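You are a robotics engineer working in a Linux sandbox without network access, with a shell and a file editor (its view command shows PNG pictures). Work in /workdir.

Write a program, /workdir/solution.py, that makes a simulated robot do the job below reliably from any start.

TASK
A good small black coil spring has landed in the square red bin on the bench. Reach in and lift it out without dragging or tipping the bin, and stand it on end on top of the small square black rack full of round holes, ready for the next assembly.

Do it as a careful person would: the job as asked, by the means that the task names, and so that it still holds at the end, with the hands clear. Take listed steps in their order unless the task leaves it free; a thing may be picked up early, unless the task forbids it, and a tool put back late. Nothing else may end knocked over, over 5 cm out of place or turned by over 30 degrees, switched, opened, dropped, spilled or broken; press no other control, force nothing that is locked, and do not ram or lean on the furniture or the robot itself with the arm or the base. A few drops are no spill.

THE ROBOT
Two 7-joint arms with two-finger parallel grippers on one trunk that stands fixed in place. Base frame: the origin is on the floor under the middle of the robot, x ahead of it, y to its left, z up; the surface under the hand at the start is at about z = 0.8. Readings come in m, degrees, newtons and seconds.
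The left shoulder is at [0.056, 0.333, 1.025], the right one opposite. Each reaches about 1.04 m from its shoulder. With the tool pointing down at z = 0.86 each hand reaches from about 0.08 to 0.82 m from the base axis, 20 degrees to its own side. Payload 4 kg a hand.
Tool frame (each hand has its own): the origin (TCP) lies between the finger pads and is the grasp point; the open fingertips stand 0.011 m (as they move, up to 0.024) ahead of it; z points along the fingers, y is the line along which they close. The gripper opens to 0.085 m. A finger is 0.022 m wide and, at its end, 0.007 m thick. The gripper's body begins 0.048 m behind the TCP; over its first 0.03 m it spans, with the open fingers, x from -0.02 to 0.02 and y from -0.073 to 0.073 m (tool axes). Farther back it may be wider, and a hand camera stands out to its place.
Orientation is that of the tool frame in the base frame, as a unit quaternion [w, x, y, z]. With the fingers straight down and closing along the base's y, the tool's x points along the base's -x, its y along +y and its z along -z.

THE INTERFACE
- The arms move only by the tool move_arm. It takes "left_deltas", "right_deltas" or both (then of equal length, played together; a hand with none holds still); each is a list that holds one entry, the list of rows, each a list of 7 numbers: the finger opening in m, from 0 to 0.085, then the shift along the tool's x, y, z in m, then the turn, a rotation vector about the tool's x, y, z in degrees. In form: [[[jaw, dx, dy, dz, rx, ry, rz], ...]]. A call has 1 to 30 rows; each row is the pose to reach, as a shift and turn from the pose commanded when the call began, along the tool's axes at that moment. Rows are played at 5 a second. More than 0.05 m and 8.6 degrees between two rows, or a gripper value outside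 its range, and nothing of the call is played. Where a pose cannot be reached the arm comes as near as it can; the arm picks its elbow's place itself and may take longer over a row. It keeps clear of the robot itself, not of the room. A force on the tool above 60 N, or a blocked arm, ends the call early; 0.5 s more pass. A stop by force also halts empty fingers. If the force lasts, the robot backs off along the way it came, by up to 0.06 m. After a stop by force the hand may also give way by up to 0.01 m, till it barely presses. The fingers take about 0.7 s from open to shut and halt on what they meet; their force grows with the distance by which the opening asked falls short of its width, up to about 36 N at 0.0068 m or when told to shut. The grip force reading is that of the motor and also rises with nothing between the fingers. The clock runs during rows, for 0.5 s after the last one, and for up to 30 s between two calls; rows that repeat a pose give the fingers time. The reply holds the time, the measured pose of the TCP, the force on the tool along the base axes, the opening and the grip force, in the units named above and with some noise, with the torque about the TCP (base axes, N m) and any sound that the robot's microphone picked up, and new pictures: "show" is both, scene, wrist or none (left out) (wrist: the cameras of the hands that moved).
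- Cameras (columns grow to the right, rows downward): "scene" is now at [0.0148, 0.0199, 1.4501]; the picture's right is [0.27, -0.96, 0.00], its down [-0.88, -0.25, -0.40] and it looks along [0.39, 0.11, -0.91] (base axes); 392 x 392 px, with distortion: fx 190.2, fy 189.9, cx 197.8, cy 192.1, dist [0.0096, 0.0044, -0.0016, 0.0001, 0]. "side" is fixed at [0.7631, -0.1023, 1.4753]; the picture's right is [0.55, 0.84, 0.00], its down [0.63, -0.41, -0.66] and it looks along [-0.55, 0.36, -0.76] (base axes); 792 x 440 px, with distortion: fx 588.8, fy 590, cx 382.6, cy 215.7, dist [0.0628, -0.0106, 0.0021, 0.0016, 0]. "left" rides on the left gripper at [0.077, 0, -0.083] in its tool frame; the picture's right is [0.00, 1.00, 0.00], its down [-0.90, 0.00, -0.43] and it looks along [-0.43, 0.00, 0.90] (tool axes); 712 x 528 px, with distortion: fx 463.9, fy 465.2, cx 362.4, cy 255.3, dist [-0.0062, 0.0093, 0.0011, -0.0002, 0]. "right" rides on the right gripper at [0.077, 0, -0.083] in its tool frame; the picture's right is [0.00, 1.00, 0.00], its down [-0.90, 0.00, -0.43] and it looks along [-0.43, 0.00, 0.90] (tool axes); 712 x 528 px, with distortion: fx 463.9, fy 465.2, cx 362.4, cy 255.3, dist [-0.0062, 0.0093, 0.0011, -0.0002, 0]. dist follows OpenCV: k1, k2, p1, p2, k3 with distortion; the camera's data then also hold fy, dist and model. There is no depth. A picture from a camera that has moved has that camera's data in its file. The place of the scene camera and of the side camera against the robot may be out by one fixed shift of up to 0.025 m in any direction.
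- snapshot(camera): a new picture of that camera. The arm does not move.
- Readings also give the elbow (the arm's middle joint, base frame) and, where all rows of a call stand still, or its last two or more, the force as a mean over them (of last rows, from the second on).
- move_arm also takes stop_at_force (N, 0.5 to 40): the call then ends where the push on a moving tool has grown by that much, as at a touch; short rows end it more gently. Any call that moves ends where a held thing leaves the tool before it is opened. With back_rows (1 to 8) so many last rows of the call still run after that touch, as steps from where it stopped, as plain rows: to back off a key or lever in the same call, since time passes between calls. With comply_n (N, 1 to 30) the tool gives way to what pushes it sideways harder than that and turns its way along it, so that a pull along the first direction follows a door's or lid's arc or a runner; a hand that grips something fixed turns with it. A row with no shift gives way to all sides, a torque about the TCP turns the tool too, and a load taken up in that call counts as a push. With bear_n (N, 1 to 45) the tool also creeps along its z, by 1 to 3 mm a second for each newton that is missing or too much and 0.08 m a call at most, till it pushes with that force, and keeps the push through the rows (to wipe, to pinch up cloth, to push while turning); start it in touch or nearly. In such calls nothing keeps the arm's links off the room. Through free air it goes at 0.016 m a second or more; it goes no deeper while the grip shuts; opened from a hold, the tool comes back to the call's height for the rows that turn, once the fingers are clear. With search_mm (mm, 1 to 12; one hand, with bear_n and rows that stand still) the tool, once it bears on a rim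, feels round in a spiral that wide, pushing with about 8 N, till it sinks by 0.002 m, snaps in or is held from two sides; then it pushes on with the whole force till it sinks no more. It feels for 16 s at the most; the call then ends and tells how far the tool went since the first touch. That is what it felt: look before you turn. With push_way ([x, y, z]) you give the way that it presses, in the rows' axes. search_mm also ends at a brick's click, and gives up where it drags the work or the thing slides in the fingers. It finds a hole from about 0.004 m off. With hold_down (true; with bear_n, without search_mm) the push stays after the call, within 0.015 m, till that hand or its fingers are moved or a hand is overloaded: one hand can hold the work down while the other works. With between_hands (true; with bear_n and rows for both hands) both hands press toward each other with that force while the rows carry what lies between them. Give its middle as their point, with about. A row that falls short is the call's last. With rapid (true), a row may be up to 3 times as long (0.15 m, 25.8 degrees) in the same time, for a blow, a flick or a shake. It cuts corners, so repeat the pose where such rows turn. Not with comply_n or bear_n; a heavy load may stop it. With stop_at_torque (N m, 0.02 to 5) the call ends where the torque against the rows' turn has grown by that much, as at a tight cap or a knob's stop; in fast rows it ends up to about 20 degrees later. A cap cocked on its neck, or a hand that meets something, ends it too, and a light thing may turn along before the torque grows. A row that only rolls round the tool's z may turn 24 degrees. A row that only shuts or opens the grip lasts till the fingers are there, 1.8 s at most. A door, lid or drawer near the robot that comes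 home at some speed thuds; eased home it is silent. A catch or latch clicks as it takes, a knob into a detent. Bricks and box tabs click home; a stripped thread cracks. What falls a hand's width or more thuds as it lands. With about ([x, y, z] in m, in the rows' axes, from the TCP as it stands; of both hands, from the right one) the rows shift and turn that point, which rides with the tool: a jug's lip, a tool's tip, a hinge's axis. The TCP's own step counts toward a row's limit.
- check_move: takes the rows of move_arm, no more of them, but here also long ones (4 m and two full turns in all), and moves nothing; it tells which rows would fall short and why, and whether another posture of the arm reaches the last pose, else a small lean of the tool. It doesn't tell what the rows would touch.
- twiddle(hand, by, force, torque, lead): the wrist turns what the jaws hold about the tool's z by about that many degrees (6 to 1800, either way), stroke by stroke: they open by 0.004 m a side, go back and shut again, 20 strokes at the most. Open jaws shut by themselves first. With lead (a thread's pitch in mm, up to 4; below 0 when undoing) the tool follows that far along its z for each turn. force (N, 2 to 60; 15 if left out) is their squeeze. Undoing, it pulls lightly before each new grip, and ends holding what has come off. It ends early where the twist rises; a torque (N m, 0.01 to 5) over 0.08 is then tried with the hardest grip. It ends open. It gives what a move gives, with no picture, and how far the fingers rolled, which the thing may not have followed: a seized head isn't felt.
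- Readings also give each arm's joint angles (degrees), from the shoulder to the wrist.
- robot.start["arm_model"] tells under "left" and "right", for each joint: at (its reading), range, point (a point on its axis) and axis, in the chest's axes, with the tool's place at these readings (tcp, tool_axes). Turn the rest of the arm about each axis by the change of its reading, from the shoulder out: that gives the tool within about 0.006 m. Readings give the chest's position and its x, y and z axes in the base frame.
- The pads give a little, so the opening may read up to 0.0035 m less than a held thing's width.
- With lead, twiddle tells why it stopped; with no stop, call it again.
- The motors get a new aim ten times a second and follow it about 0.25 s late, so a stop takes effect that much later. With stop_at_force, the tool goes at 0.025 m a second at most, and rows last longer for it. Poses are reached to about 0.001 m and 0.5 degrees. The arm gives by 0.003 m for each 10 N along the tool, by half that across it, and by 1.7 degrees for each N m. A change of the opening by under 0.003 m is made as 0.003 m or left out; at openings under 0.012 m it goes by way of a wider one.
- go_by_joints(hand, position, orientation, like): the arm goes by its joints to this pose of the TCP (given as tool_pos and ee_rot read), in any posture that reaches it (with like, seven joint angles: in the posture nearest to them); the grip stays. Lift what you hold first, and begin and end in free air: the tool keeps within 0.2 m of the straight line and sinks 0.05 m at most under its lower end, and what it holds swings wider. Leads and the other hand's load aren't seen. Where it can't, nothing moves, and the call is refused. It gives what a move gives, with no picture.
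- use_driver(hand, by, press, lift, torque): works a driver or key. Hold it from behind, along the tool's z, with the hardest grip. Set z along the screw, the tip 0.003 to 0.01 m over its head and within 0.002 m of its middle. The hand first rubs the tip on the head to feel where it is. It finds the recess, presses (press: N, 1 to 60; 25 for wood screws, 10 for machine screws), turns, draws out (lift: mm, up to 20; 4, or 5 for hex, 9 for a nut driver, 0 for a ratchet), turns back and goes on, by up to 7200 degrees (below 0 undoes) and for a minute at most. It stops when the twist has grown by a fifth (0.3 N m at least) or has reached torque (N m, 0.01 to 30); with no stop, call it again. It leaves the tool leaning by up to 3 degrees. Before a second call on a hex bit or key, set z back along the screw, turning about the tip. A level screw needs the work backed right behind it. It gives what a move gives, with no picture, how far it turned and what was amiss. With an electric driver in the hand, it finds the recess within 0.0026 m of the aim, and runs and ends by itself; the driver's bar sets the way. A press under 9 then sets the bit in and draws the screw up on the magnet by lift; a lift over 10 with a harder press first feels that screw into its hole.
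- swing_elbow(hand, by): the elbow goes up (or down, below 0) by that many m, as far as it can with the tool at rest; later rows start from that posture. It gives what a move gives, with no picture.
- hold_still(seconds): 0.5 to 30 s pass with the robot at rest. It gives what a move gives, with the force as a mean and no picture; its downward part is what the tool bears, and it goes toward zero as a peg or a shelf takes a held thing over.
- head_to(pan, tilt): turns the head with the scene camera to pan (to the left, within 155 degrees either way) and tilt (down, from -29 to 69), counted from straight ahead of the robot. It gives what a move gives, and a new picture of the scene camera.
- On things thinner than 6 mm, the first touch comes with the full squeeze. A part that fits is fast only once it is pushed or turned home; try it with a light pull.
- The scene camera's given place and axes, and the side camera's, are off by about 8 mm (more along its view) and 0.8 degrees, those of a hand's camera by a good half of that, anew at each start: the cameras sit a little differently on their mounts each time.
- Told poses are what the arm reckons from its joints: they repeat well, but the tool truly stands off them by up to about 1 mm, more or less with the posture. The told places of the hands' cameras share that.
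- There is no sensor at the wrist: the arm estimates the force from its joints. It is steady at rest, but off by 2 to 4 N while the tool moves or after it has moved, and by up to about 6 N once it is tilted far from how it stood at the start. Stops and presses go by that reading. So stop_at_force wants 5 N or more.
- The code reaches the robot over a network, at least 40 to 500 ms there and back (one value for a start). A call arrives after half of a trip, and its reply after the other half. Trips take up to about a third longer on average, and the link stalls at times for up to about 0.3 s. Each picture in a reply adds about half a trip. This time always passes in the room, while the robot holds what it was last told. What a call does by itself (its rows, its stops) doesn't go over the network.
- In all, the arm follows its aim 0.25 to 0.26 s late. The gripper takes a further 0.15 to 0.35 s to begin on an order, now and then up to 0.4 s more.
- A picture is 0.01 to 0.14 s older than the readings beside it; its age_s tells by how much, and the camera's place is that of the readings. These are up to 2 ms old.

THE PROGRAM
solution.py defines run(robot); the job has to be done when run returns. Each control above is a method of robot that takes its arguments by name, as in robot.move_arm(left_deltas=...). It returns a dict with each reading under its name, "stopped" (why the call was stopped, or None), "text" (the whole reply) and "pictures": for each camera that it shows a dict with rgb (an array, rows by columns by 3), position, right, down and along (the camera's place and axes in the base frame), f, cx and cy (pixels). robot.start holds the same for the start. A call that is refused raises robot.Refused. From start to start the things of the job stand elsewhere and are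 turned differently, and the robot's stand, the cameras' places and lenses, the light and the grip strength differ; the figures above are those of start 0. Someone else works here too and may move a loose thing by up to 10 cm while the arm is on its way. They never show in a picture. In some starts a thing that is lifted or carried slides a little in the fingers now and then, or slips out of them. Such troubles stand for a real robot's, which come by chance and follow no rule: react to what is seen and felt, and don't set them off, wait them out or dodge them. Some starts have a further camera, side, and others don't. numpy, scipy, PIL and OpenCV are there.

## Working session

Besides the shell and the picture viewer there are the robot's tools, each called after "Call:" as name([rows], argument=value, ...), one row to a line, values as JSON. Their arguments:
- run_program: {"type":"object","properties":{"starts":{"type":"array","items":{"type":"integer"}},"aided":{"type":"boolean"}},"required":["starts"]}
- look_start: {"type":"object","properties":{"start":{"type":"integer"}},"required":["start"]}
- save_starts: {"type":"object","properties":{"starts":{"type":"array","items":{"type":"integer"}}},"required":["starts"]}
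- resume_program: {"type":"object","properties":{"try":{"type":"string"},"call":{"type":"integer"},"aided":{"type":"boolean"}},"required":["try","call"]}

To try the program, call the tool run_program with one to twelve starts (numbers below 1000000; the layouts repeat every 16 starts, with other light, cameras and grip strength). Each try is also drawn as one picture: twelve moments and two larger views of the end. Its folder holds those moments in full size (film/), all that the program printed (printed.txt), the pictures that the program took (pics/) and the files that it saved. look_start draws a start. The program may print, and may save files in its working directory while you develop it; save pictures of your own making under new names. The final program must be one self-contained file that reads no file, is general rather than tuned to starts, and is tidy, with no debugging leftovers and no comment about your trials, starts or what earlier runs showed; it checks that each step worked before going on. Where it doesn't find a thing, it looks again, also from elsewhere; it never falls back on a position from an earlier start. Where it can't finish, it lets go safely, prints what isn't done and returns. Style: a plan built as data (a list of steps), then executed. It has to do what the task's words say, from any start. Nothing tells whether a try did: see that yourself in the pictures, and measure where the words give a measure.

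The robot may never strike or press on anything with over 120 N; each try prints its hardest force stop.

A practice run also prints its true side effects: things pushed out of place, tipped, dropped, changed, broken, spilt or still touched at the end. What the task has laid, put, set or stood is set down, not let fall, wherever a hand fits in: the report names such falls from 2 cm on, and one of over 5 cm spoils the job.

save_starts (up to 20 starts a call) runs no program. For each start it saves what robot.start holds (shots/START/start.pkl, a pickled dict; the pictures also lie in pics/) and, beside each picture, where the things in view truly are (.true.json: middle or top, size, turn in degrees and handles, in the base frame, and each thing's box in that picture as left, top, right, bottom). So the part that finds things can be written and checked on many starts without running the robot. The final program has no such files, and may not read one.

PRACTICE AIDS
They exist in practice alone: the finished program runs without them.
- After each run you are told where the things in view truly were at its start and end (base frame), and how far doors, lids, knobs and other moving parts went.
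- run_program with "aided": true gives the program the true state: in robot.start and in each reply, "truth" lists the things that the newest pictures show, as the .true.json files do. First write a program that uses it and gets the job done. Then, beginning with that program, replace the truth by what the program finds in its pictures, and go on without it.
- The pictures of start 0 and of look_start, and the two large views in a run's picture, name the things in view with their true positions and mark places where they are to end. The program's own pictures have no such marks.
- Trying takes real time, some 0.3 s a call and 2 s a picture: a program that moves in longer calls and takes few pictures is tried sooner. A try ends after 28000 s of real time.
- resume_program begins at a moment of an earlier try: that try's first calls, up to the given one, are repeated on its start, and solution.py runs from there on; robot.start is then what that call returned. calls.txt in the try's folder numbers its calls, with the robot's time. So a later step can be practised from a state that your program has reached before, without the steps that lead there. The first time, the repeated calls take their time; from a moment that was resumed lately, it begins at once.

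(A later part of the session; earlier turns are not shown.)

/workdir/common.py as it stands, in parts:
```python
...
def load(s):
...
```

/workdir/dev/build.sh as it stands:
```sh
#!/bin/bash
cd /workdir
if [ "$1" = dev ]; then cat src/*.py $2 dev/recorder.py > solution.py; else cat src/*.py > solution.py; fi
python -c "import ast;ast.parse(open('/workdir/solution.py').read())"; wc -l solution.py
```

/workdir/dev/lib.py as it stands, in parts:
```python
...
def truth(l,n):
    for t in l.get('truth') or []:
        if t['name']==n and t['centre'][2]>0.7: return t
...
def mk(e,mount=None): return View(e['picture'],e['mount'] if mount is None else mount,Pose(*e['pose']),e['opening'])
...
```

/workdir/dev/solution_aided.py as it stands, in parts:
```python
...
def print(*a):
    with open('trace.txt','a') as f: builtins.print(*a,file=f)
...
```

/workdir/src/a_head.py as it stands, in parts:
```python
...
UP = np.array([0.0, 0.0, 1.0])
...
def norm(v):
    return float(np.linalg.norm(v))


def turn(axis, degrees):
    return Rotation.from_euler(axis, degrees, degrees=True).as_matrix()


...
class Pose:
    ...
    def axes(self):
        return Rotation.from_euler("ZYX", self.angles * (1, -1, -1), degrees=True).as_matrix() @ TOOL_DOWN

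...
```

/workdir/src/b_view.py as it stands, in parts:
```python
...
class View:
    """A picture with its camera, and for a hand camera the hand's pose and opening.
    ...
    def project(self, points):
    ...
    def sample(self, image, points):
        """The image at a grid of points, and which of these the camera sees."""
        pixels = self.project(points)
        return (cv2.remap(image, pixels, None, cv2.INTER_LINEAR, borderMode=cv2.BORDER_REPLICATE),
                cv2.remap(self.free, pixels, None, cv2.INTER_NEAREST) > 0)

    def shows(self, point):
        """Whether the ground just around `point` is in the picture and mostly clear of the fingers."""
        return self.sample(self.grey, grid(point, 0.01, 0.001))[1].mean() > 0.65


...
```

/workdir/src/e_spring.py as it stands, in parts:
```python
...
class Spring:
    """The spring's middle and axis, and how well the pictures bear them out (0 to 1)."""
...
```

```bash
cd /workdir; cat src/h_steps.py
```

```text
# ---------------------------------------------------------------- looking closer

def look_into_bin(job):
    """A picture from right above the bin, whose place it brings up to date."""
    for height in (0.22, 0.22, 0.3, 0.22):
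        aim = job.bin_floor
        view = job.look_at(aim, 0, 6, height)
        found = find_bin(view, job.bench, aim, 0.14)
        if found:
            job.bin = found
            job.clutter = job.clutter[~found.covers(job.clutter, BIN_OUTER + 0.015)]
            if norm(job.bin_floor - aim) < 0.015:
                return view
    raise Setback("the bin is not where it was", sight_bin)


def track_rack(job, view):
    """Bring the rack's place up to date from `view`, else from other viewpoints; gives the picture that showed it."""
    before = job.rack
    others = (job.look_at(before.top, *outlook) for outlook in ((0, 25, 0.2), (-25, 35, 0.28), (25, 35, 0.3)))
    for view in itertools.chain([view], others):
        for half in (0.02, 0.13):
            found = find_rack(view, job.bench, before.top, half, [before])
            if found:
                job.rack = found
                return view
        job.back_out()
    raise Setback("the rack is not where it was")


def examine(job, spring, view):
    """The spring as fitted to `view` and to two close pictures from different sides."""
    arm, looks = job.arm, [job.cue(view, spring.centre)]
    poses = [viewpoint(spring.centre, arm.sign * yaw, slant, height)
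             for slant, height in ((25, 0.17), (10, 0.19), (40, 0.22)) for yaw in (0, 90, 180, -60, 45, 135, -25)]
    usable = (pose for pose in poses if arm.reaches(pose) and clearance(pose, WIDE_OPEN, job.obstacles) > 0.015
              and not job.hidden_in_bin(pose.to_base(CAMERA_AT), spring.centre) and arm.can_follow(pose))
    for pose in itertools.islice(usable, 2):
        job.travel(pose)
        looks.append(job.cue(arm.look(), spring.centre))
    return fit_spring(looks, spring.centre, job.ground(spring.centre)[2])


def sightings(job):
    """Each likely spring with its picture: in the bin, on the rack or on the bench, nearest its last place first."""
    def in_bin():
        view = look_into_bin(job)
        return view, springs_in(view, darkness(view), job.bin_floor, BIN_INNER - 0.004, job.bin_floor[2], job.bin.yaw)

    def on_rack():
        view = track_rack(job, job.look_at(job.rack.top, 0, 20, 0.2))
        return view, springs_in(view, oddness(view, job.rack), job.rack.top, RACK_HALF - 0.004, job.rack.top[2],
                                job.rack.yaw)

    def on_bench(place):
        view = job.look_at(place, 0, 12, 0.26)
        found = springs_in(view, darkness(view), place, 0.09, job.bench, count=8)
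        return view, [spring for spring in found if job.ground(spring.centre)[2] == job.bench]

    last = at_height(job.spring.centre, job.bench)
    searches = [(norm(job.bin_floor - last) - BIN_OUTER, in_bin), (norm(job.rack.top - last) - RACK_HALF, on_rack)]
    for place in grid(last, 0.14, 0.14).reshape(-1, 3):
        if 0.2 < place[0] < 0.8:
            searches.append((norm(place - last) + 0.01, partial(on_bench, place)))
    for _, search in sorted(searches, key=lambda entry: entry[0]):
        view, found = search()
        yield from ((spring, view) for spring in found[:3] if spring.match > 0.42)


def confirm_spring(job):
    """Check that the spring is still in place, if the hand camera can tell."""
    spring, view = job.spring, job.arm.look()
    if view.shows(spring.centre) and not job.hidden_in_bin(view.eye, spring.centre) and not job.unmoved:
        seen = fit_spring([job.cue(view, spring.centre)], spring.centre, spring.foot)
        if seen.match < 0.45 or norm((seen.centre - spring.centre)[:2]) > 0.0035:
            raise Setback("the spring is no longer where it was seen")


def confirm_rack(job):
    """Check that the rack is still under the spring."""
    before, pose = job.rack, job.arm.pose
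    track_rack(job, job.arm.look())
    if norm(job.rack.top - before.top) > 0.006 or norm(job.arm.pose.position - pose.position) > 0.002:
        raise Setback("the rack is no longer where it was seen")


# ---------------------------------------------------------------- handling the spring

def touch_down(job):
    """From above the goal, lower the hand till something bears it there."""
    arm, heights = job.arm, [np.inf]
    arm.move(job.goal.shifted(UP * 0.01), step=0.005, guard=8)
    while len(heights) < 4:
        job.check_hold()
        stopped = not arm.move(job.goal.shifted(UP * -0.008), step=0.0008, guard=5)
        job.check_hold()
        heights.append(arm.pose.position[2] - job.goal.position[2])
        if not stopped or heights[-1] < -0.005:
            raise Setback("nothing bears the hand where it should")
        if heights[-1] < 0.002 or (heights[-1] < 0.012 and heights[-2] - heights[-1] < 0.001):
            return
    raise Setback("the hand meets something on the way down")


def let_go(job):
    arm = job.arm
    arm.move(arm.pose.shifted(UP * 0.0008))
    job.spring = Spring(arm.pose.to_base(job.held.centre), UP)
    job.held = None
    if arm.grip(RELEASE) < RELEASE - 0.005:
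        raise Setback("the fingers did not open")
    arm.move(arm.pose.backed(HOVER), step=0.008)


def rest_spring(job):
    """Put the held spring down in the middle of the bin."""
    job.back_out()
    job.goal = plan_resting(job, job.bin_floor)
    if job.goal is None:
        raise Setback("there is no place to put the spring down")
    job.travel(job.goal.backed(HOVER), guard=12)
    touch_down(job)
    let_go(job)


def slide_spring(job):
    """Set the shut fingertips lightly on the spring and draw it a little way into the open."""
    arm, slide = job.arm, plan_slide(job)
    if not slide:
        raise Setback("the fingers cannot get at the spring")
    job.goal, stroke = slide
    arm.grip(0.0)
    job.travel(job.goal.backed(HOVER))
    touch_down(job)
    pressed = arm.pose.shifted(UP * -0.0005)
    arm.move(pressed, pressed.shifted(stroke), step=0.002)
    job.back_out()


# ---------------------------------------------------------------- the steps

def sight_bin(job):
    for view in overviews(job.robot):
        found = find_bin(view, job.bench, (0.5, 0), 0.45)
        if found:
            job.bin, job.spring = found, Spring(found.top, UP)
            return
    job.arm = None
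    for arm in job.arms:
        arm.park()
    raise Setback("the red bin is not in sight")


def sight_rack(job):
    for lead in rack_leads(job.robot):
        job.work_with(min(job.arms, key=lambda arm: norm(arm.shoulder - lead)))
        view = job.look_at(at_height(lead, job.bench + 0.04), 0, 33, 0.31)
        job.rack = find_rack(view, job.bench, lead, 0.1)
        if job.rack:
            return
    raise Setback("the black rack is not in sight")


def survey(job):
    """From several sides: how the hand camera sits, just where the rack is, and what stands around it."""
    arm = job.arm
    arm.grip(WIDE_OPEN)
    outlooks = [(-27, 36, 0.31), (-14, 34, 0.31), (0, 33, 0.31), (11, 33, 0.31), (24, 35, 0.31),
                (6, 23, 0.34), (-7, 42, 0.29)]
    views = [job.look_at(at_height(job.rack.top, job.bench + 0.04), *outlook) for outlook in outlooks]
    arm.mount = calibrate(views)
    views = [View(view.picture, arm.mount, view.pose, view.opening) for view in views]
    rack = find_rack(views[2], job.bench, job.rack.top, 0.03)
    rack, match = fit_rack(views, rack, free_height=True) if rack else (None, 0)
    if match < 0.6:
        raise Setback("the pictures of the rack do not agree")
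    if abs(rack.top[2] - RACK_HEIGHT - job.bench) > 0.004:
        job.bench = rack.top[2] - RACK_HEIGHT
    job.rack, _ = fit_rack(views, Square(at_height(rack.top, job.bench + RACK_HEIGHT), rack.yaw))
    clutter = map_obstacles(views, job.bench, job.rack.top)
    job.clutter = clutter[~job.rack.covers(clutter, 0.02)]


def choose_hand(job):
    """Change to the other hand if it has clearly more room at the rack, and note the lean that it needs there."""
    upright = Spring(np.array([0, 0, TIP_Z - TIP_GAP]), np.array([0, 0, 1.0]))
    (own, pose), (other, other_pose) = (plan_standing(job, arm, upright) for arm in (job.arm, job.other_arm))
    if other < own - 0.005:
        job.work_with(job.other_arm)
        survey(job)
        pose = other_pose
    job.pitch = pose.pitch if pose else 0.0


def find_spring(job):
    job.back_out()
    job.arm.grip(WIDE_OPEN)
    for spring, view in sightings(job):
        if not (spring.standing and spring.match > 0.68 and job.bin.covers(spring.centre, BIN_INNER)):
            spring = examine(job, spring, view)
        if spring.match > 0.5:
            job.unmoved = job.spring.match > 0 and norm(spring.centre - job.spring.centre) < 0.002
            job.spring = spring
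            return
    raise Setback("the spring is not in sight")


def choose_grip(job):
    """Find a grip for which there is room; till there is one, slide the spring away from what hems it in."""
    for _ in range(6):
        grasp = plan_grasp(job)
        if grasp:
            job.goal, job.opening = grasp
            return
        slide_spring(job)
        find_spring(job)
    raise Setback("the fingers have no room beside the spring")


def reach_for_spring(job):
    arm = job.arm
    arm.grip(job.opening)
    job.travel(job.goal.backed(HOVER))
    confirm_spring(job)
    if not arm.move(job.goal, step=0.005, guard=8):
        if arm.pose.position[2] > job.goal.position[2] + 0.003:
            raise Setback("the fingers met something on the way in")
        arm.move(arm.pose.backed(0.001))
    confirm_spring(job)


def grip_spring(job):
    arm = job.arm
    width = arm.grip(0.0)
    if not 0.7 * SPRING_LENGTH < width < 2.5 * SPRING_RADIUS:
        arm.grip(job.opening)
        raise Setback("the fingers did not close on the spring")
    end_on = width < (SPRING_LENGTH + 2 * SPRING_RADIUS) / 2 - 0.001
    axis = np.array([0, 1.0, 0]) if end_on else job.spring.axis @ arm.pose.axes * (1, 0, 1)
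    job.held = Spring(arm.pose.to_tool(job.spring.centre) * (1, 0, 1), axis / norm(axis))


def lift_spring(job):
    job.arm.move(job.goal.backed(HOVER), step=0.008)
    job.check_hold()


def carry_spring(job):
    arm = job.arm
    job.back_out()
    job.check_hold()
    _, job.goal = plan_standing(job, arm, job.held, lambda pose: arm.can_follow(pose.backed(HOVER), pose))
    if job.goal is None:
        rest_spring(job)
        raise Setback("the spring needs another grip to be stood on the rack", find_spring)
    job.travel(job.goal.backed(HOVER), guard=12)
    confirm_rack(job)


def stand_spring(job):
    touch_down(job)
    confirm_rack(job)


def check_result(job):
    """With the hand drawn clear, see that the spring stands well within the rack's top."""
    job.arm.grip(RELEASE)
    near = track_rack(job, job.arm.look())
    looks = [job.cue(near, job.rack.top)]
    far = job.look_at(job.rack.top, 0, 33, 0.24)
    looks.append(job.cue(far, job.rack.top))
    spring = fit_spring(looks, job.spring.centre, job.rack.top[2])
    if not (spring.standing and spring.match > 0.5 and job.rack.covers(spring.centre, RACK_HALF - SPRING_RADIUS)):
        raise Setback("the spring does not stand on the rack")


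def give_up(job):
    """Leave the spring in the bin if it is still held, and lift the hand clear."""
    for action in (rest_spring, let_go, Job.back_out):
        with suppress(Setback, job.robot.Refused):
            if job.arm and (job.held or action is Job.back_out):
                action(job)


# What is to be done, the function that does it, and the step to go on from if it fails.
PLAN = [
    ("find the red bin", sight_bin, sight_bin),
    ("find the black rack", sight_rack, sight_rack),
    ("survey the rack and its surroundings", survey, sight_rack),
    ("choose the hand", choose_hand, sight_rack),
    ("find the spring", find_spring, find_spring),
    ("choose a grip", choose_grip, find_spring),
    ("reach for the spring", reach_for_spring, find_spring),
    ("grip the spring", grip_spring, find_spring),
    ("lift the spring out", lift_spring, find_spring),
    ("carry the spring to the rack", carry_spring, carry_spring),
    ("stand the spring on the rack", stand_spring, carry_spring),
    ("let go of the spring", let_go, find_spring),
    ("check the result", check_result, find_spring),
]


def run(robot):
    job, index, setbacks = Job(robot), 0, 0
    actions = [action for _, action, _ in PLAN]
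    while index < len(PLAN):
        name, action, fallback = PLAN[index]
        try:
            action(job)
            index += 1
        except (Setback, robot.Refused) as setback:
            print(f"Could not {name}: {setback}.")
            index = actions.index(getattr(setback, "resume", None) or fallback)
            setbacks += 1
            if setbacks > MOST_SETBACKS:
                give_up(job)
                print("Giving up. Not done: " + "; ".join(name for name, _, _ in PLAN[index:]) + ".")
                return
    print("The spring stands on the rack.")
```

```bash
cd /workdir; dev/build.sh; cat dev/recorder.py; cat dev/lib.py; cat dev/tr.sh; nproc; free -g
```

```text
1250 solution.py


# ======== DEV ONLY
import pickle as _pk, time as _tm, sys as _sys, traceback as _tb
np.set_printoptions(precision=4, suppress=True, linewidth=200)
_LOG = []
def _tr(*a):
    with open('trace.txt', 'a') as f: print(*a, file=f)
class _Rec:
    def __init__(s, r):
        s.r = r; s.start = dict(r.start, pictures=r.start.get('pictures') or {}); s.Refused = r.Refused; s.T = {}; s.upd(r.start)
    def upd(s, o):
        for t in o.get('truth', []) or []:
            if t['name'] in ('coil spring', 'black pin rack', 'reject bin') and t['centre'][2] > 0:
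                p = s.T.get(t['name'])
                if p is None or np.abs(np.array(t['centre']) - p['centre']).max() > 0.0015 or abs(t.get('tilt', 0) - p.get('tilt', 0)) > 4:
                    _tr('      TRUE', t['name'], t['centre'], t.get('yaw'), t.get('tilt')); s.T[t['name']] = t
    def __getattr__(s, n):
        def f(**k):
            o = getattr(s.r, n)(**k)
            fr = [x.name for x in _tb.extract_stack()[:-1] if x.name not in ('f', 'run', '_run', '<module>', 'w')][-3:]
            if n in ('move_arm', 'go_by_joints'):
                sd = k.get('hand') or ('left' if 'left_deltas' in k else 'right')
                ax = Rotation.from_quat(np.roll(o[sd + '_ee_rot'], -1)).as_matrix()
                _tr('   ', '/'.join(fr), sd, 't', o['time_s'], o[sd + '_tool_pos'], np.round(Rotation.from_matrix(ax @ TOOL_DOWN).as_euler('ZYX', degrees=True) * (1, -1, -1)), 'w', o[sd + '_width'], 'F', o[sd + '_wrist_force'], (o['stopped'] or '')[:110], [l for l in o['text'].split('\n') if 'sound' in l or 'heard' in l or 'short' in l] or '')
            elif n == 'check_move':
                if 'short' in o['text'] and len(o) > 3: _tr('    check', o['text'][:150])
            else: _tr('   ', '/'.join(fr), n, k)
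            s.last = o; s.upd(o)
            return o
        return f
_look = Arm.look
def _l(s):
    v = _look(s); fr = [x.name for x in _tb.extract_stack()[:-1]]
    _LOG.append(dict(tag='/'.join(fr[fr.index('w') + 1:]) if 'w' in fr else '', picture=v.picture, mount=s.mount, pose=(v.pose.position, *v.pose.angles), opening=v.opening, truth=s.robot.last.get('truth'), side=s.side))
    return v
Arm.look = _l
_fs = fit_spring
def fit_spring(looks, *a, **k):
    r = _fs(looks, *a, **k)
    if r.match > 0.35 or len(looks) > 1: _tr('      fit', len(looks), r.centre, 'S' if r.standing else 'L%.0f' % heading(r.axis), round(r.match, 2))
    return r
_run = run
def run(robot):
    jobs = []
    def wrap(name, a):
        def w(job):
            jobs[:] = [job]; t = _tm.process_time(); _tr('STEP', name)
            try: a(job)
            except Setback as e:
                _tr('  SETBACK', e)
                if e.resume: e.resume = W[e.resume]
                raise
            finally: _tr('  cpu %.1f' % (_tm.process_time() - t), *([job.goal.position, job.goal.angles] if a in (reach_for_spring, carry_spring) and job.goal else []), *([job.rack.top] if a in (survey, carry_spring) and job.rack else []), *([job.bin.top, round(job.bin.yaw, 1)] if a is find_spring else []))
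        return w
    W = {a: wrap(n, a) for n, a, _ in PLAN}
    PLAN[:] = [(n, W[a], W[f]) for n, a, f in PLAN]
    try: _run(_Rec(robot))
    finally:
        j = jobs[0]
        _pk.dump(dict(log=_LOG, clutter=j.clutter, bin=j.bin and (j.bin.top, j.bin.yaw), rack=j.rack and (j.rack.top, j.rack.yaw)), open('log.pkl', 'wb'))
import glob,pickle,time,sys,os
sys.path.insert(0,'/workdir')
for f in sorted(glob.glob('/workdir/src/*.py')): exec(compile(open(f).read(),f,'exec'))
np.set_printoptions(precision=4,suppress=True,linewidth=170)
def truth(l,n):
    for t in l.get('truth') or []:
        if t['name']==n and t['centre'][2]>0.7: return t
def getlog(r): return pickle.load(open(glob.glob(f'/workdir/runs/{r}')[-1]+'/log.pkl','rb'))
def mk(e,mount=None): return View(e['picture'],e['mount'] if mount is None else mount,Pose(*e['pose']),e['opening'])
class Fake:
    start={'chest position':[0,0,1.025],'pictures':{},**{s+k:v for s in('left','right') for k,v in {'_tool_pos':[.4,0,1.],'_ee_rot':[0,0,1,0],'_width':.085}.items()}}
    def check_move(s,**k): return {}
def fakejob(b=(.38,0),side=0):
    j=Job(Fake()); j.arm=j.arms[side]; j.bin=Square(np.array([*b,.85]),0); j.rack=Square(np.array([.55,.1,.814]),0); return j
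#!/bin/bash
# compact trace from the first search for the spring
sed -n "/STEP ${2:-find the spring}/,\$p" /workdir/runs/$1/trace.txt | grep -v -e 'snapshot' -e '^  cpu [0-9.]*$' | sed -e 's/_run_code\///; s/ F \[[^]]*\]//; s/stopped in row \([0-9]*\) ([a-z]* hand): \(.\{22\}\).*/STOP\1 \2/; s/  */ /g' | cut -c1-150 | head -${3:-70}
2
               total        used        free      shared  buff/cache   available
Mem:               3           0           3           0           0           3
Swap:              0           0           0
```

Call:
run_program(starts=[36,37])

```text
start 36: the program ran to its end; ended at 670 s after 362 calls; force stops 0; side effects: none; picture: runs/011_start36/film.png
truly, at the start (base frame, m): coil spring middle [0.313, -0.05, 0.808], turned -90.0 degrees; black pin rack middle [0.556, 0.066, 0.807], turned -108.0 degrees; reject bin middle [0.313, -0.05, 0.825], turned -90.0 degrees; cylinder housing middle [0.468, 0.225, 0.814], turned -90.0 degrees; housing tray middle [0.468, 0.265, 0.814], turned -90.0 degrees; cylinder housing middle [0.468, 0.305, 0.814], turned -90.0 degrees; index card middle [0.448, 0.01, 0.801], turned -90.0 degrees; roller bearing middle [0.598, 0.225, 0.813], turned -90.0 degrees; housing cap middle [0.453, 0.375, 0.825], turned -90.0 degrees; bearing tray middle [0.598, 0.265, 0.814], turned -90.0 degrees; roller bearing middle [0.598, 0.305, 0.813], turned -90.0 degrees; assembled cylinder middle [0.453, 0.375, 0.811], turned -90.0 degrees; workpiece pallet middle [0.532, -0.31, 0.823], turned -90.0 degrees; housing cap middle [0.458, 0.45, 0.825], turned -90.0 degrees; assembled cylinder middle [0.458, 0.45, 0.811], turned -90.0 degrees; clear spring tube middle [0.777, -0.091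, 0.94], turned -90.0 degrees
truly, at the end (base frame, m): coil spring middle [0.556, 0.066, 0.819], turned -23.0 degrees; black pin rack middle [0.556, 0.066, 0.807], turned -108.0 degrees; reject bin middle [0.313, -0.05, 0.825], turned -90.0 degrees; index card middle [0.448, 0.01, 0.801], turned -90.0 degrees; cylinder housing middle [0.468, 0.225, 0.814], turned -90.0 degrees; roller bearing middle [0.598, 0.225, 0.813], turned -90.0 degrees; housing tray middle [0.468, 0.265, 0.814], turned -90.0 degrees; bearing tray middle [0.598, 0.265, 0.814], turned -90.0 degrees; cylinder housing middle [0.468, 0.305, 0.814], turned -90.0 degrees; roller bearing middle [0.598, 0.305, 0.813], turned -90.0 degrees; clear spring tube middle [0.777, -0.091, 0.94], turned -90.0 degrees; housing cap middle [0.453, 0.375, 0.825], turned -90.0 degrees; assembled cylinder middle [0.453, 0.375, 0.811], turned -90.0 degrees; workpiece pallet middle [0.532, -0.31, 0.823], turned -90.0 degrees; cylinder housing middle [0.698, -0.244, 0.825], turned -90.0 degrees; short air hose middle [0.873, 0.142, 0.852]
truly, parts that move: left cupboard door turns from 0 (shut) to 110 (open) degrees: 0 at the start, 0 to 0 on the way, 0 at the end; right cupboard door turns from 0 (shut) to 110 (open) degrees: 0 at the start, 0 to 0 on the way, 0 at the end
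Could not check the result: the spring does not stand on the rack.
Could not reach for the spring: the spring is no longer where it was seen.
Could not check the result: the spring does not stand on the rack.
Could not reach for the spring: the spring is no longer where it was seen.
Could not check the result: the spring does not stand on the rack.
Could not reach for the spring: the spring is no longer where it was seen.
Could not check the result: the spring does not stand on the rack.
Could not reach for the spring: the spring is no longer where it was seen.
Could not check the result: the spring does not stand on the rack.
Could not reach for the spring: the spring is no longer where it was seen.
Could not check the result: the spring does not stand on the rack.
Could not reach for the spring: the spring is no longer where it was seen.
Could not check the result: the spring does not stand on the rack.
Could not reach for the spring: the spring is no longer where it was seen.
Could not check the result: the spring does not stand on the rack.
Giving up. Not done: find the spring; choose a grip; reach for the spring; grip the spring; lift the spring out; carry the spring to the rack; stand the spring on the rack; let go of the spring; check the result.

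start 37: the program ran to its end; ended at 103 s after 44 calls; force stops 0; side effects: none; picture: runs/011_start37/film.png
truly, at the start (base frame, m): coil spring middle [0.271, -0.05, 0.808], turned -90.0 degrees; black pin rack middle [0.399, -0.129, 0.807], turned -1.0 degrees; reject bin middle [0.271, -0.05, 0.825], turned -90.0 degrees; clear spring tube middle [0.777, -0.091, 0.94], turned -90.0 degrees; index card middle [0.406, 0.01, 0.801], turned -90.0 degrees; workpiece pallet middle [0.532, -0.31, 0.823], turned -90.0 degrees; roller bearing middle [0.556, 0.225, 0.813], turned -90.0 degrees; cylinder housing middle [0.426, 0.225, 0.814], turned -90.0 degrees; bearing tray middle [0.556, 0.265, 0.814], turned -90.0 degrees; housing tray middle [0.426, 0.265, 0.814], turned -90.0 degrees; roller bearing middle [0.556, 0.305, 0.813], turned -90.0 degrees; cylinder housing middle [0.426, 0.305, 0.814], turned -90.0 degrees; cylinder housing middle [0.698, -0.244, 0.825], turned -90.0 degrees; short air hose middle [0.873, 0.142, 0.852]; magazine pusher middle [0.747, -0.247, 0.825], slid to -0.0 (shut 0.0, open 0.052)
truly, at the end (base frame, m): coil spring middle [0.399, -0.129, 0.819], turned -89.0 degrees; black pin rack middle [0.399, -0.129, 0.807], turned -1.0 degrees; reject bin middle [0.271, -0.05, 0.825], turned -90.0 degrees; index card middle [0.406, 0.01, 0.801], turned -90.0 degrees; housing cap middle [0.411, 0.375, 0.825], turned -90.0 degrees; workpiece pallet middle [0.532, -0.31, 0.823], turned -90.0 degrees; housing cap middle [0.416, 0.45, 0.825], turned -90.0 degrees; assembled cylinder middle [0.411, 0.375, 0.811], turned -90.0 degrees; cylinder housing middle [0.426, 0.305, 0.814], turned -90.0 degrees; assembled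 cylinder middle [0.416, 0.45, 0.811], turned -90.0 degrees; housing tray middle [0.426, 0.265, 0.814], turned -90.0 degrees; cylinder housing middle [0.426, 0.225, 0.814], turned -90.0 degrees; cylinder housing middle [0.416, 0.525, 0.812], turned -90.0 degrees; roller bearing middle [0.556, 0.305, 0.813], turned -90.0 degrees; passed tray middle [0.551, 0.45, 0.814], turned -90.0 degrees; bearing tray middle [0.556, 0.265, 0.814], turned -90.0 degrees
truly, parts that move: magazine pusher slides from 0 (shut) to 52 (open) mm: -0 at the start, -0 to -0 on the way, -0 at the end
The spring stands on the rack.
```

View /workdir/runs/011_start36/film.png

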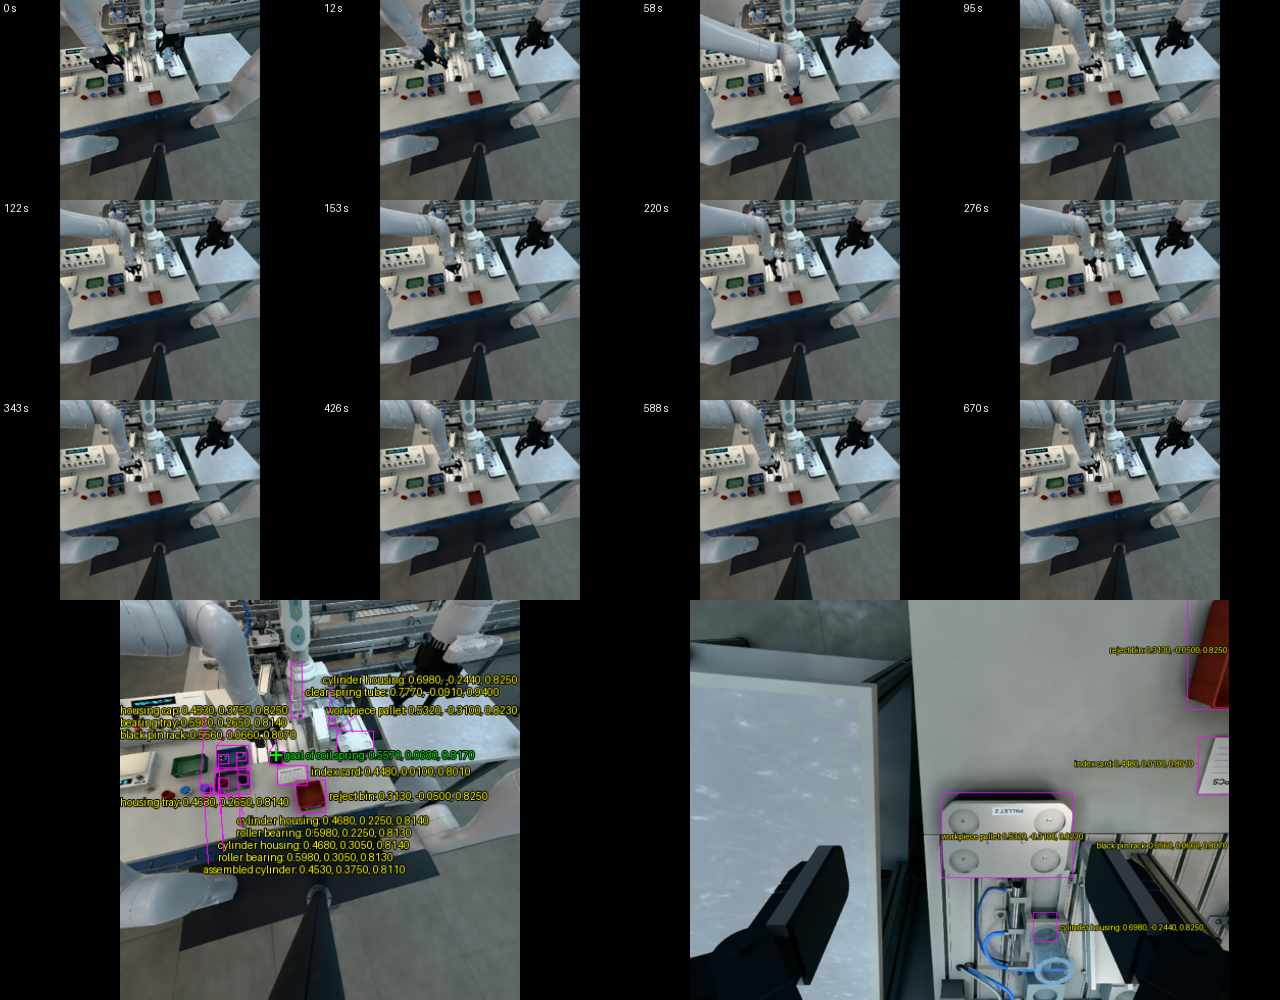

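```bash
cd /workdir; ls runs/011_start36 runs/011_start36/pics | head -60; head -60 runs/011_start36/calls.txt | cut -c1-160
```

```text
runs/011_start36:
calls.txt
film
film.png
pics
printed.txt
solution.py

runs/011_start36/pics:
000_left.json
000_left.png
000_right.json
000_right.png
000_scene.json
000_scene.png
000_side.json
000_side.png
001_scene.json
001_scene.png
002_scene.json
002_scene.png
007_left.json
007_left.png
010_left.json
010_left.png
012_left.json
012_left.png
014_left.json
014_left.png
017_left.json
017_left.png
019_left.json
019_left.png
021_left.json
021_left.png
024_left.json
024_left.png
027_left.json
027_left.png
029_left.json
029_left.png
035_left.json
035_left.png
038_left.json
038_left.png
046_left.json
046_left.png
050_left.json
050_left.png
055_left.json
055_left.png
057_left.json
057_left.png
061_left.json
061_left.png
065_left.json
065_left.png
068_left.json
068_left.png
074_left.json
1 0.2 s snapshot
2 0.7 s snapshot
3 4.8 s move_arm
4 6.7 s move_arm
5 8.7 s move_arm
6 9.0 s snapshot
7 12.1 s move_arm
8 12.4 s snapshot
9 14.4 s move_arm
10 14.7 s snapshot
11 16.6 s move_arm
12 17.0 s snapshot
13 18.7 s move_arm
14 19.1 s snapshot
15 21.0 s move_arm
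16 21.4 s snapshot
17 23.5 s move_arm
18 23.9 s snapshot
19 26.0 s move_arm
20 26.4 s snapshot
21 37.9 s move_arm
22 38.3 s snapshot
23 39.9 s move_arm
24 40.2 s snapshot
25 41.3 s check_move
26 41.6 s check_move
27 44.4 s move_arm
28 47.4 s move_arm
29 47.8 s snapshot
30 51.8 s move_arm
31 52.1 s snapshot
32 55.0 s move_arm
33 57.8 s move_arm
34 59.2 s move_arm
35 59.6 s check_move
36 71.6 s move_arm
37 71.9 s snapshot
38 76.0 s move_arm
39 80.9 s move_arm
40 81.2 s snapshot
41 83.3 s move_arm
42 85.8 s move_arm
43 88.6 s move_arm
44 88.9 s snapshot
45 91.7 s move_arm
46 92.0 s snapshot
47 95.3 s move_arm
48 97.1 s move_arm
49 97.5 s snapshot
50 99.0 s check_move
51 100.6 s move_arm
52 100.9 s snapshot
53 101.5 s check_move
54 105.9 s move_arm
55 106.2 s snapshot
56 107.3 s check_move
57 110.2 s move_arm
58 114.4 s move_arm
59 114.7 s snapshot
60 118.7 s move_arm
```

```bash
cd /workdir; cat > dev/t_chk.py <<'E'
import sys,json; sys.path.insert(0,'/workdir/dev')
from lib import *
d=sys.argv[1]; P=np.array(eval(sys.argv[2])); ims=[]
for n in sys.argv[3:]:
    f=glob.glob(f'/workdir/runs/{d}/pics/{n}_*.json')[0]
    j=json.load(open(f)); j={k:(np.array(v) if isinstance(v,list) else v) for k,v in j.items()}
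    j['rgb']=cv2.imread(f[:-4]+'png')[...,::-1]
    v=View(j); c=v.project(P).astype(int); h=int(0.045*464/norm(P-v.eye))
    im=cv2.getRectSubPix(v.rgb,(2*h,2*h),tuple(map(float,c))); im=cv2.resize(im,(400,400),interpolation=cv2.INTER_CUBIC)
    ims.append(np.vstack([im,np.uint8(np.clip((im/255.)**0.6*330,0,255))]))
cv2.imwrite('/workdir/v.png',np.hstack(ims)[...,::-1])
E
python dev/t_chk.py 011_start36 "(.556,.066,.819)" 046 050 055 057
```

```text
(no output)
```

View /workdir/v.png

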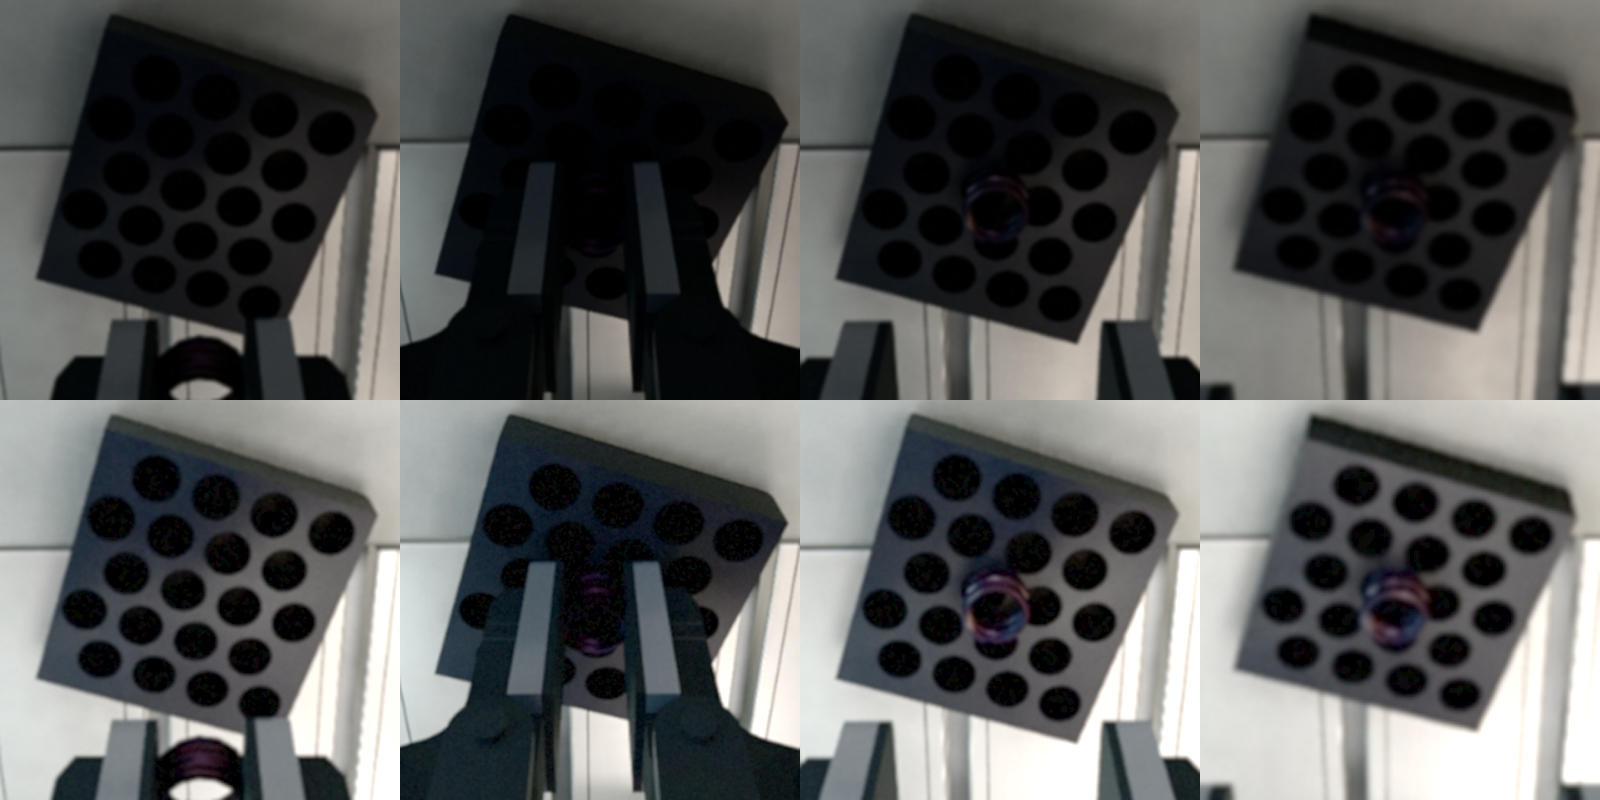

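```bash
cd /workdir; cat > dev/t_inv.py <<'E'
import sys; sys.path.insert(0,'/workdir/dev')
from lib import *
from collections import Counter
for d in sorted(glob.glob('/workdir/runs/*/log.pkl')):
    L=pickle.load(open(d,'rb'))
    if not isinstance(L,dict) or 'log' not in L: print(d,type(L), (L[0].keys() if isinstance(L,list) and L else '')); continue
    c=Counter()
    for e in L['log']:
        t=truth(e,'coil spring')
        if not t: c['none']+=1; continue
        z=t['centre'][2]; tl=t.get('tilt',0); st='S' if min(tl,180-tl)<10 else 'L' if abs(tl-90)<10 else '?'
        c[st+'%.3f'%z]+=1
    print(d.split('/')[-2],len(L['log']),dict(c))
E
python dev/t_inv.py; cat dev/t_c2.py; cat dev/x_collect.py
```

```text
exec(open('/workdir/dev/lib.py').read())
L=getlog('009_start6'); log=L['log']
keep=[e for e in log if 'find_spring' in e['tag']][:16]
pickle.dump(dict(L,log=[e for e in log if 'find_spring' not in e['tag']]+keep),open('/workdir/runs/009_start6/log.pkl','wb'))
def crop(v,c,cue=None,sp=None):
    g=(np.arange(200)-99.5)*0.00016; U,W=np.meshgrid(g,g); P=c+U[...,None]*v.axes[:,0]+W[...,None]*v.axes[:,1]
    if cue is None: im=v.sample(v.rgb,P)[0].astype(float); im=(255*np.clip(im/np.percentile(im,99),0,1)**.7).astype(np.uint8)
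    else:
        im=v.sample(cue,P)[0]; im=np.repeat(np.uint8(255*(im-im.min())/np.ptp(im))[...,None],3,2)
    return im
L7=getlog('007_start6')['log']; k7=[e for e in L7 if 'find_spring' in e['tag']]
items=[(keep[0],[.4124,.0307,.8102]),(keep[1],[.4124,.0307,.8102]),(keep[2],[.4124,.0307,.8102]),(keep[0],[.349,.008,.8102]),(keep[3],[.349,.008,.8102]),(k7[0],[.39,.05,.808]),(k7[2],[.4293,.014,.808])]
cols=[]
for e,c in items:
    v=mk(e); cols.append(np.vstack([crop(v,np.array(c)),crop(v,np.array(c),darkness(v))]))
cv2.imwrite('/workdir/v.png',np.hstack(cols)[...,::-1])


def _truth_spring(job):
    o = job.robot.move_arm(**job.arm.deltas([job.arm.pose] * 5), show="scene")
    for t in o["truth"]:
        if t["name"] == "coil spring": return t
def find_spring(job):
    job.back_out(); job.arm.grip(WIDE_OPEN)
    t = _truth_spring(job) or job.robot.T.get("coil spring")
    c = np.array(t["centre"])
    if c[2] < 0.79: raise SystemExit
    if job.bin.covers(c, BIN_OUTER): view = look_into_bin(job)
    elif job.on_rack(c): view = job.look_at(job.rack.top, 0, 20, 0.2)
    else: view = job.look_at(at_height(c + np.r_[RNG.uniform(-.05, .05, 2), 0], .8), 0, 12, 0.26)
    t = _truth_spring(job) or t; c = np.array(t["centre"])
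    _LOG[-1]["truth"] = job.robot.last["truth"]
    job.spring = Spring(c, UP if t["tilt"] < 45 or t["tilt"] > 135 else turn("z", t["yaw"])[:, 0], 1.0)
    s = examine(job, job.spring, view)
    if not job.spring.standing and not s.standing: job.spring.axis = s.axis
    _tr("CASE", c, t["yaw"], t["tilt"], "bin", np.round((c - job.bin.top)[:2] * 1000), "rack", np.round((c - job.rack.top)[:2] * 1000))
    job.unmoved = True
def collect(job):
    global RNG
    RNG = np.random.default_rng(int(abs(job.robot.start["left_tool_pos"][0]) * 1e4))
    arm = job.arm
    for i in range(7):
        try:
            find_spring(job); was = job.spring
            choose_grip(job); reach_for_spring(job); grip_spring(job); lift_spring(job)
            if not was.standing and RNG.random() < 0.6:
                rest_spring(job); _tr("RESTED", job.goal.angles); continue
            kind = RNG.choice(["bin", "bin", "way", "way", "rack"])
            spot = {"bin": job.bin.top + np.r_[RNG.choice([-1, 1], 2) * RNG.uniform(.015, .04, 2), 0], "rack": job.rack.top + np.r_[RNG.uniform(-.015, .015, 2), 0], "way": job.bin.top + (job.rack.top - job.bin.top) * RNG.uniform(.4, .8)}[kind]
            pose = Pose(np.zeros(3), 0, RNG.choice([0, 0, 15, 25]))
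            job.travel(pose.shifted(at_height(spot, 0.872) - pose.to_base(job.held.centre)))
            job.held = None; arm.grip(0.04); _tr("DROP", kind, spot[:2], pose.pitch)
        except Setback as e:
            _tr("  SETBACK", e)
            if job.held: job.held = None; arm.grip(0.04)
        except SystemExit:
            return
PLAN[4:] = [("collect", collect, collect)]Traceback (most recent call last):
  File "/workdir/dev/t_inv.py", line 6, in <module>
    if not isinstance(L,dict) or 'log' not in L: print(d,type(L), (L[0].keys() if isinstance(L,list) and L else '')); continue
                                                                   ^^^^^^^^^
AttributeError: 'tuple' object has no attribute 'keys'
```

```bash
cd /workdir; sed -i "s/print(d,type(L), (L\[0\].keys() if isinstance(L,list) and L else ''))/print(d,type(L),len(L),[type(x).__name__ for x in L[0]])/" dev/t_inv.py; python dev/t_inv.py; df -h /workdir | tail -1
```

```text
/workdir/runs/002_start15/log.pkl <class 'list'> 21 ['str', 'dict']
/workdir/runs/004_start12/log.pkl <class 'list'> 17 ['str', 'dict']
/workdir/runs/004_start18/log.pkl <class 'list'> 17 ['str', 'dict']
/workdir/runs/004_start8/log.pkl <class 'list'> 17 ['str', 'dict']
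/workdir/runs/005_start0/log.pkl <class 'list'> 17 ['str', 'dict']
/workdir/runs/005_start1/log.pkl <class 'list'> 17 ['str', 'dict']
/workdir/runs/005_start10/log.pkl <class 'list'> 12 ['str', 'dict']
/workdir/runs/005_start11/log.pkl <class 'list'> 17 ['str', 'dict']
/workdir/runs/005_start13/log.pkl <class 'list'> 17 ['str', 'dict']
/workdir/runs/005_start14/log.pkl <class 'list'> 12 ['str', 'dict']
/workdir/runs/005_start3/log.pkl <class 'list'> 17 ['str', 'dict']
/workdir/runs/005_start4/log.pkl <class 'list'> 17 ['str', 'dict']
/workdir/runs/005_start5/log.pkl <class 'list'> 17 ['str', 'dict']
/workdir/runs/005_start6/log.pkl <class 'list'> 12 ['str', 'dict']
/workdir/runs/005_start7/log.pkl <class 'list'> 17 ['str', 'dict']
/workdir/runs/005_start9/log.pkl <class 'list'> 17 ['str', 'dict']
007_start10 16 {'S0.808': 12, 'S0.879': 1, 'S0.819': 3}
007_start6 45 {'S0.808': 45}
007_start8 16 {'S0.808': 11, 'S0.880': 1, 'S0.879': 1, 'S0.819': 3}
009_start6 24 {'L0.810': 24}
010_start0 80 {'S0.808': 32, 'L0.810': 48}
010_start2 43 {'S0.808': 13, 'L0.807': 5, 'L0.810': 25}
010_start20 46 {'S0.808': 21, 'S0.807': 15, 'L0.810': 10}
010_start21 46 {'S0.808': 18, 'L0.807': 8, 'L0.810': 10, 'none': 10}
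010_start7 56 {'S0.808': 14, 'L0.807': 5, 'L0.810': 32, 'S0.805': 5}
010_start9 46 {'S0.808': 21, 'S0.805': 5, 'L0.807': 5, 'L0.809': 5, 'L0.810': 10}
/dev/vda        252G  2.7G   79G   4% /
```

```bash
cd /workdir; cat > dev/ds.py <<'E'
import sys; sys.path.insert(0,'/workdir/dev')
from lib import *
def tspring(t):
    tl=t.get('tilt',0); c=np.array(t['centre'])
    return Spring(c,UP if min(tl,180-tl)<45 else turn('z',t['yaw'])[:,0])
def cases(pats=('007_start10','007_start8','007_start6','009_start6','010_*','01[2-9]_*')):
    for pat in pats:
      for d in sorted(glob.glob(f'/workdir/runs/{pat}/log.pkl')):
        L=pickle.load(open(d,'rb')); name=d.split('/')[-2]
        for i,e in enumerate(L['log']):
            t=truth(e,'coil spring')
            if not t or e['mount'] is None or t['centre'][2]>0.83: continue
            if any(k in e['tag'] for k in ('survey','sight_rack','confirm_rack')): continue
            yield name,i,e,tspring(t),L
def crop(v,c,cue=None,n=130,mm=0.032):
    g=(np.arange(n)-(n-1)/2)*mm/n; U,W=np.meshgrid(g,g); P=c+U[...,None]*v.axes[:,0]+W[...,None]*v.axes[:,1]
    if cue is None: im=v.sample(v.rgb,P)[0].astype(float); im=(255*np.clip(im/np.percentile(im,99),0,1)**.7).astype(np.uint8)
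    else:
        im=v.sample(cue,P)[0]; im=np.repeat(np.uint8(255*(im-im.min())/(np.ptp(im)+1e-9))[...,None],3,2)
    return im
def sheet(ims,cols,f='/workdir/v.png'):
    ims=ims+[ims[0]*0]*(-len(ims)%cols)
    cv2.imwrite(f,np.vstack([np.hstack(ims[i:i+cols]) for i in range(0,len(ims),cols)])[...,::-1])
E
cat > dev/t_m.py <<'E'
from ds import *
ims=[];seen={}
for name,i,e,s,L in cases():
    if s.standing and s.centre[2]>0.8075: continue
    key=(name,tuple(np.round(s.centre/0.01))); seen[key]=seen.get(key,0)+1
    if seen[key] not in (1,3): continue
    v=mk(e)
    if not v.shows(s.centre): continue
    im=crop(v,s.centre).copy(); cv2.putText(im,f'{name[9:]}:{i}',(2,11),0,.4,(255,255,0)); ims.append(im)
print(len(ims)); sheet(ims[:60],10)
E
cd dev; python t_m.py
```

```text
66
```

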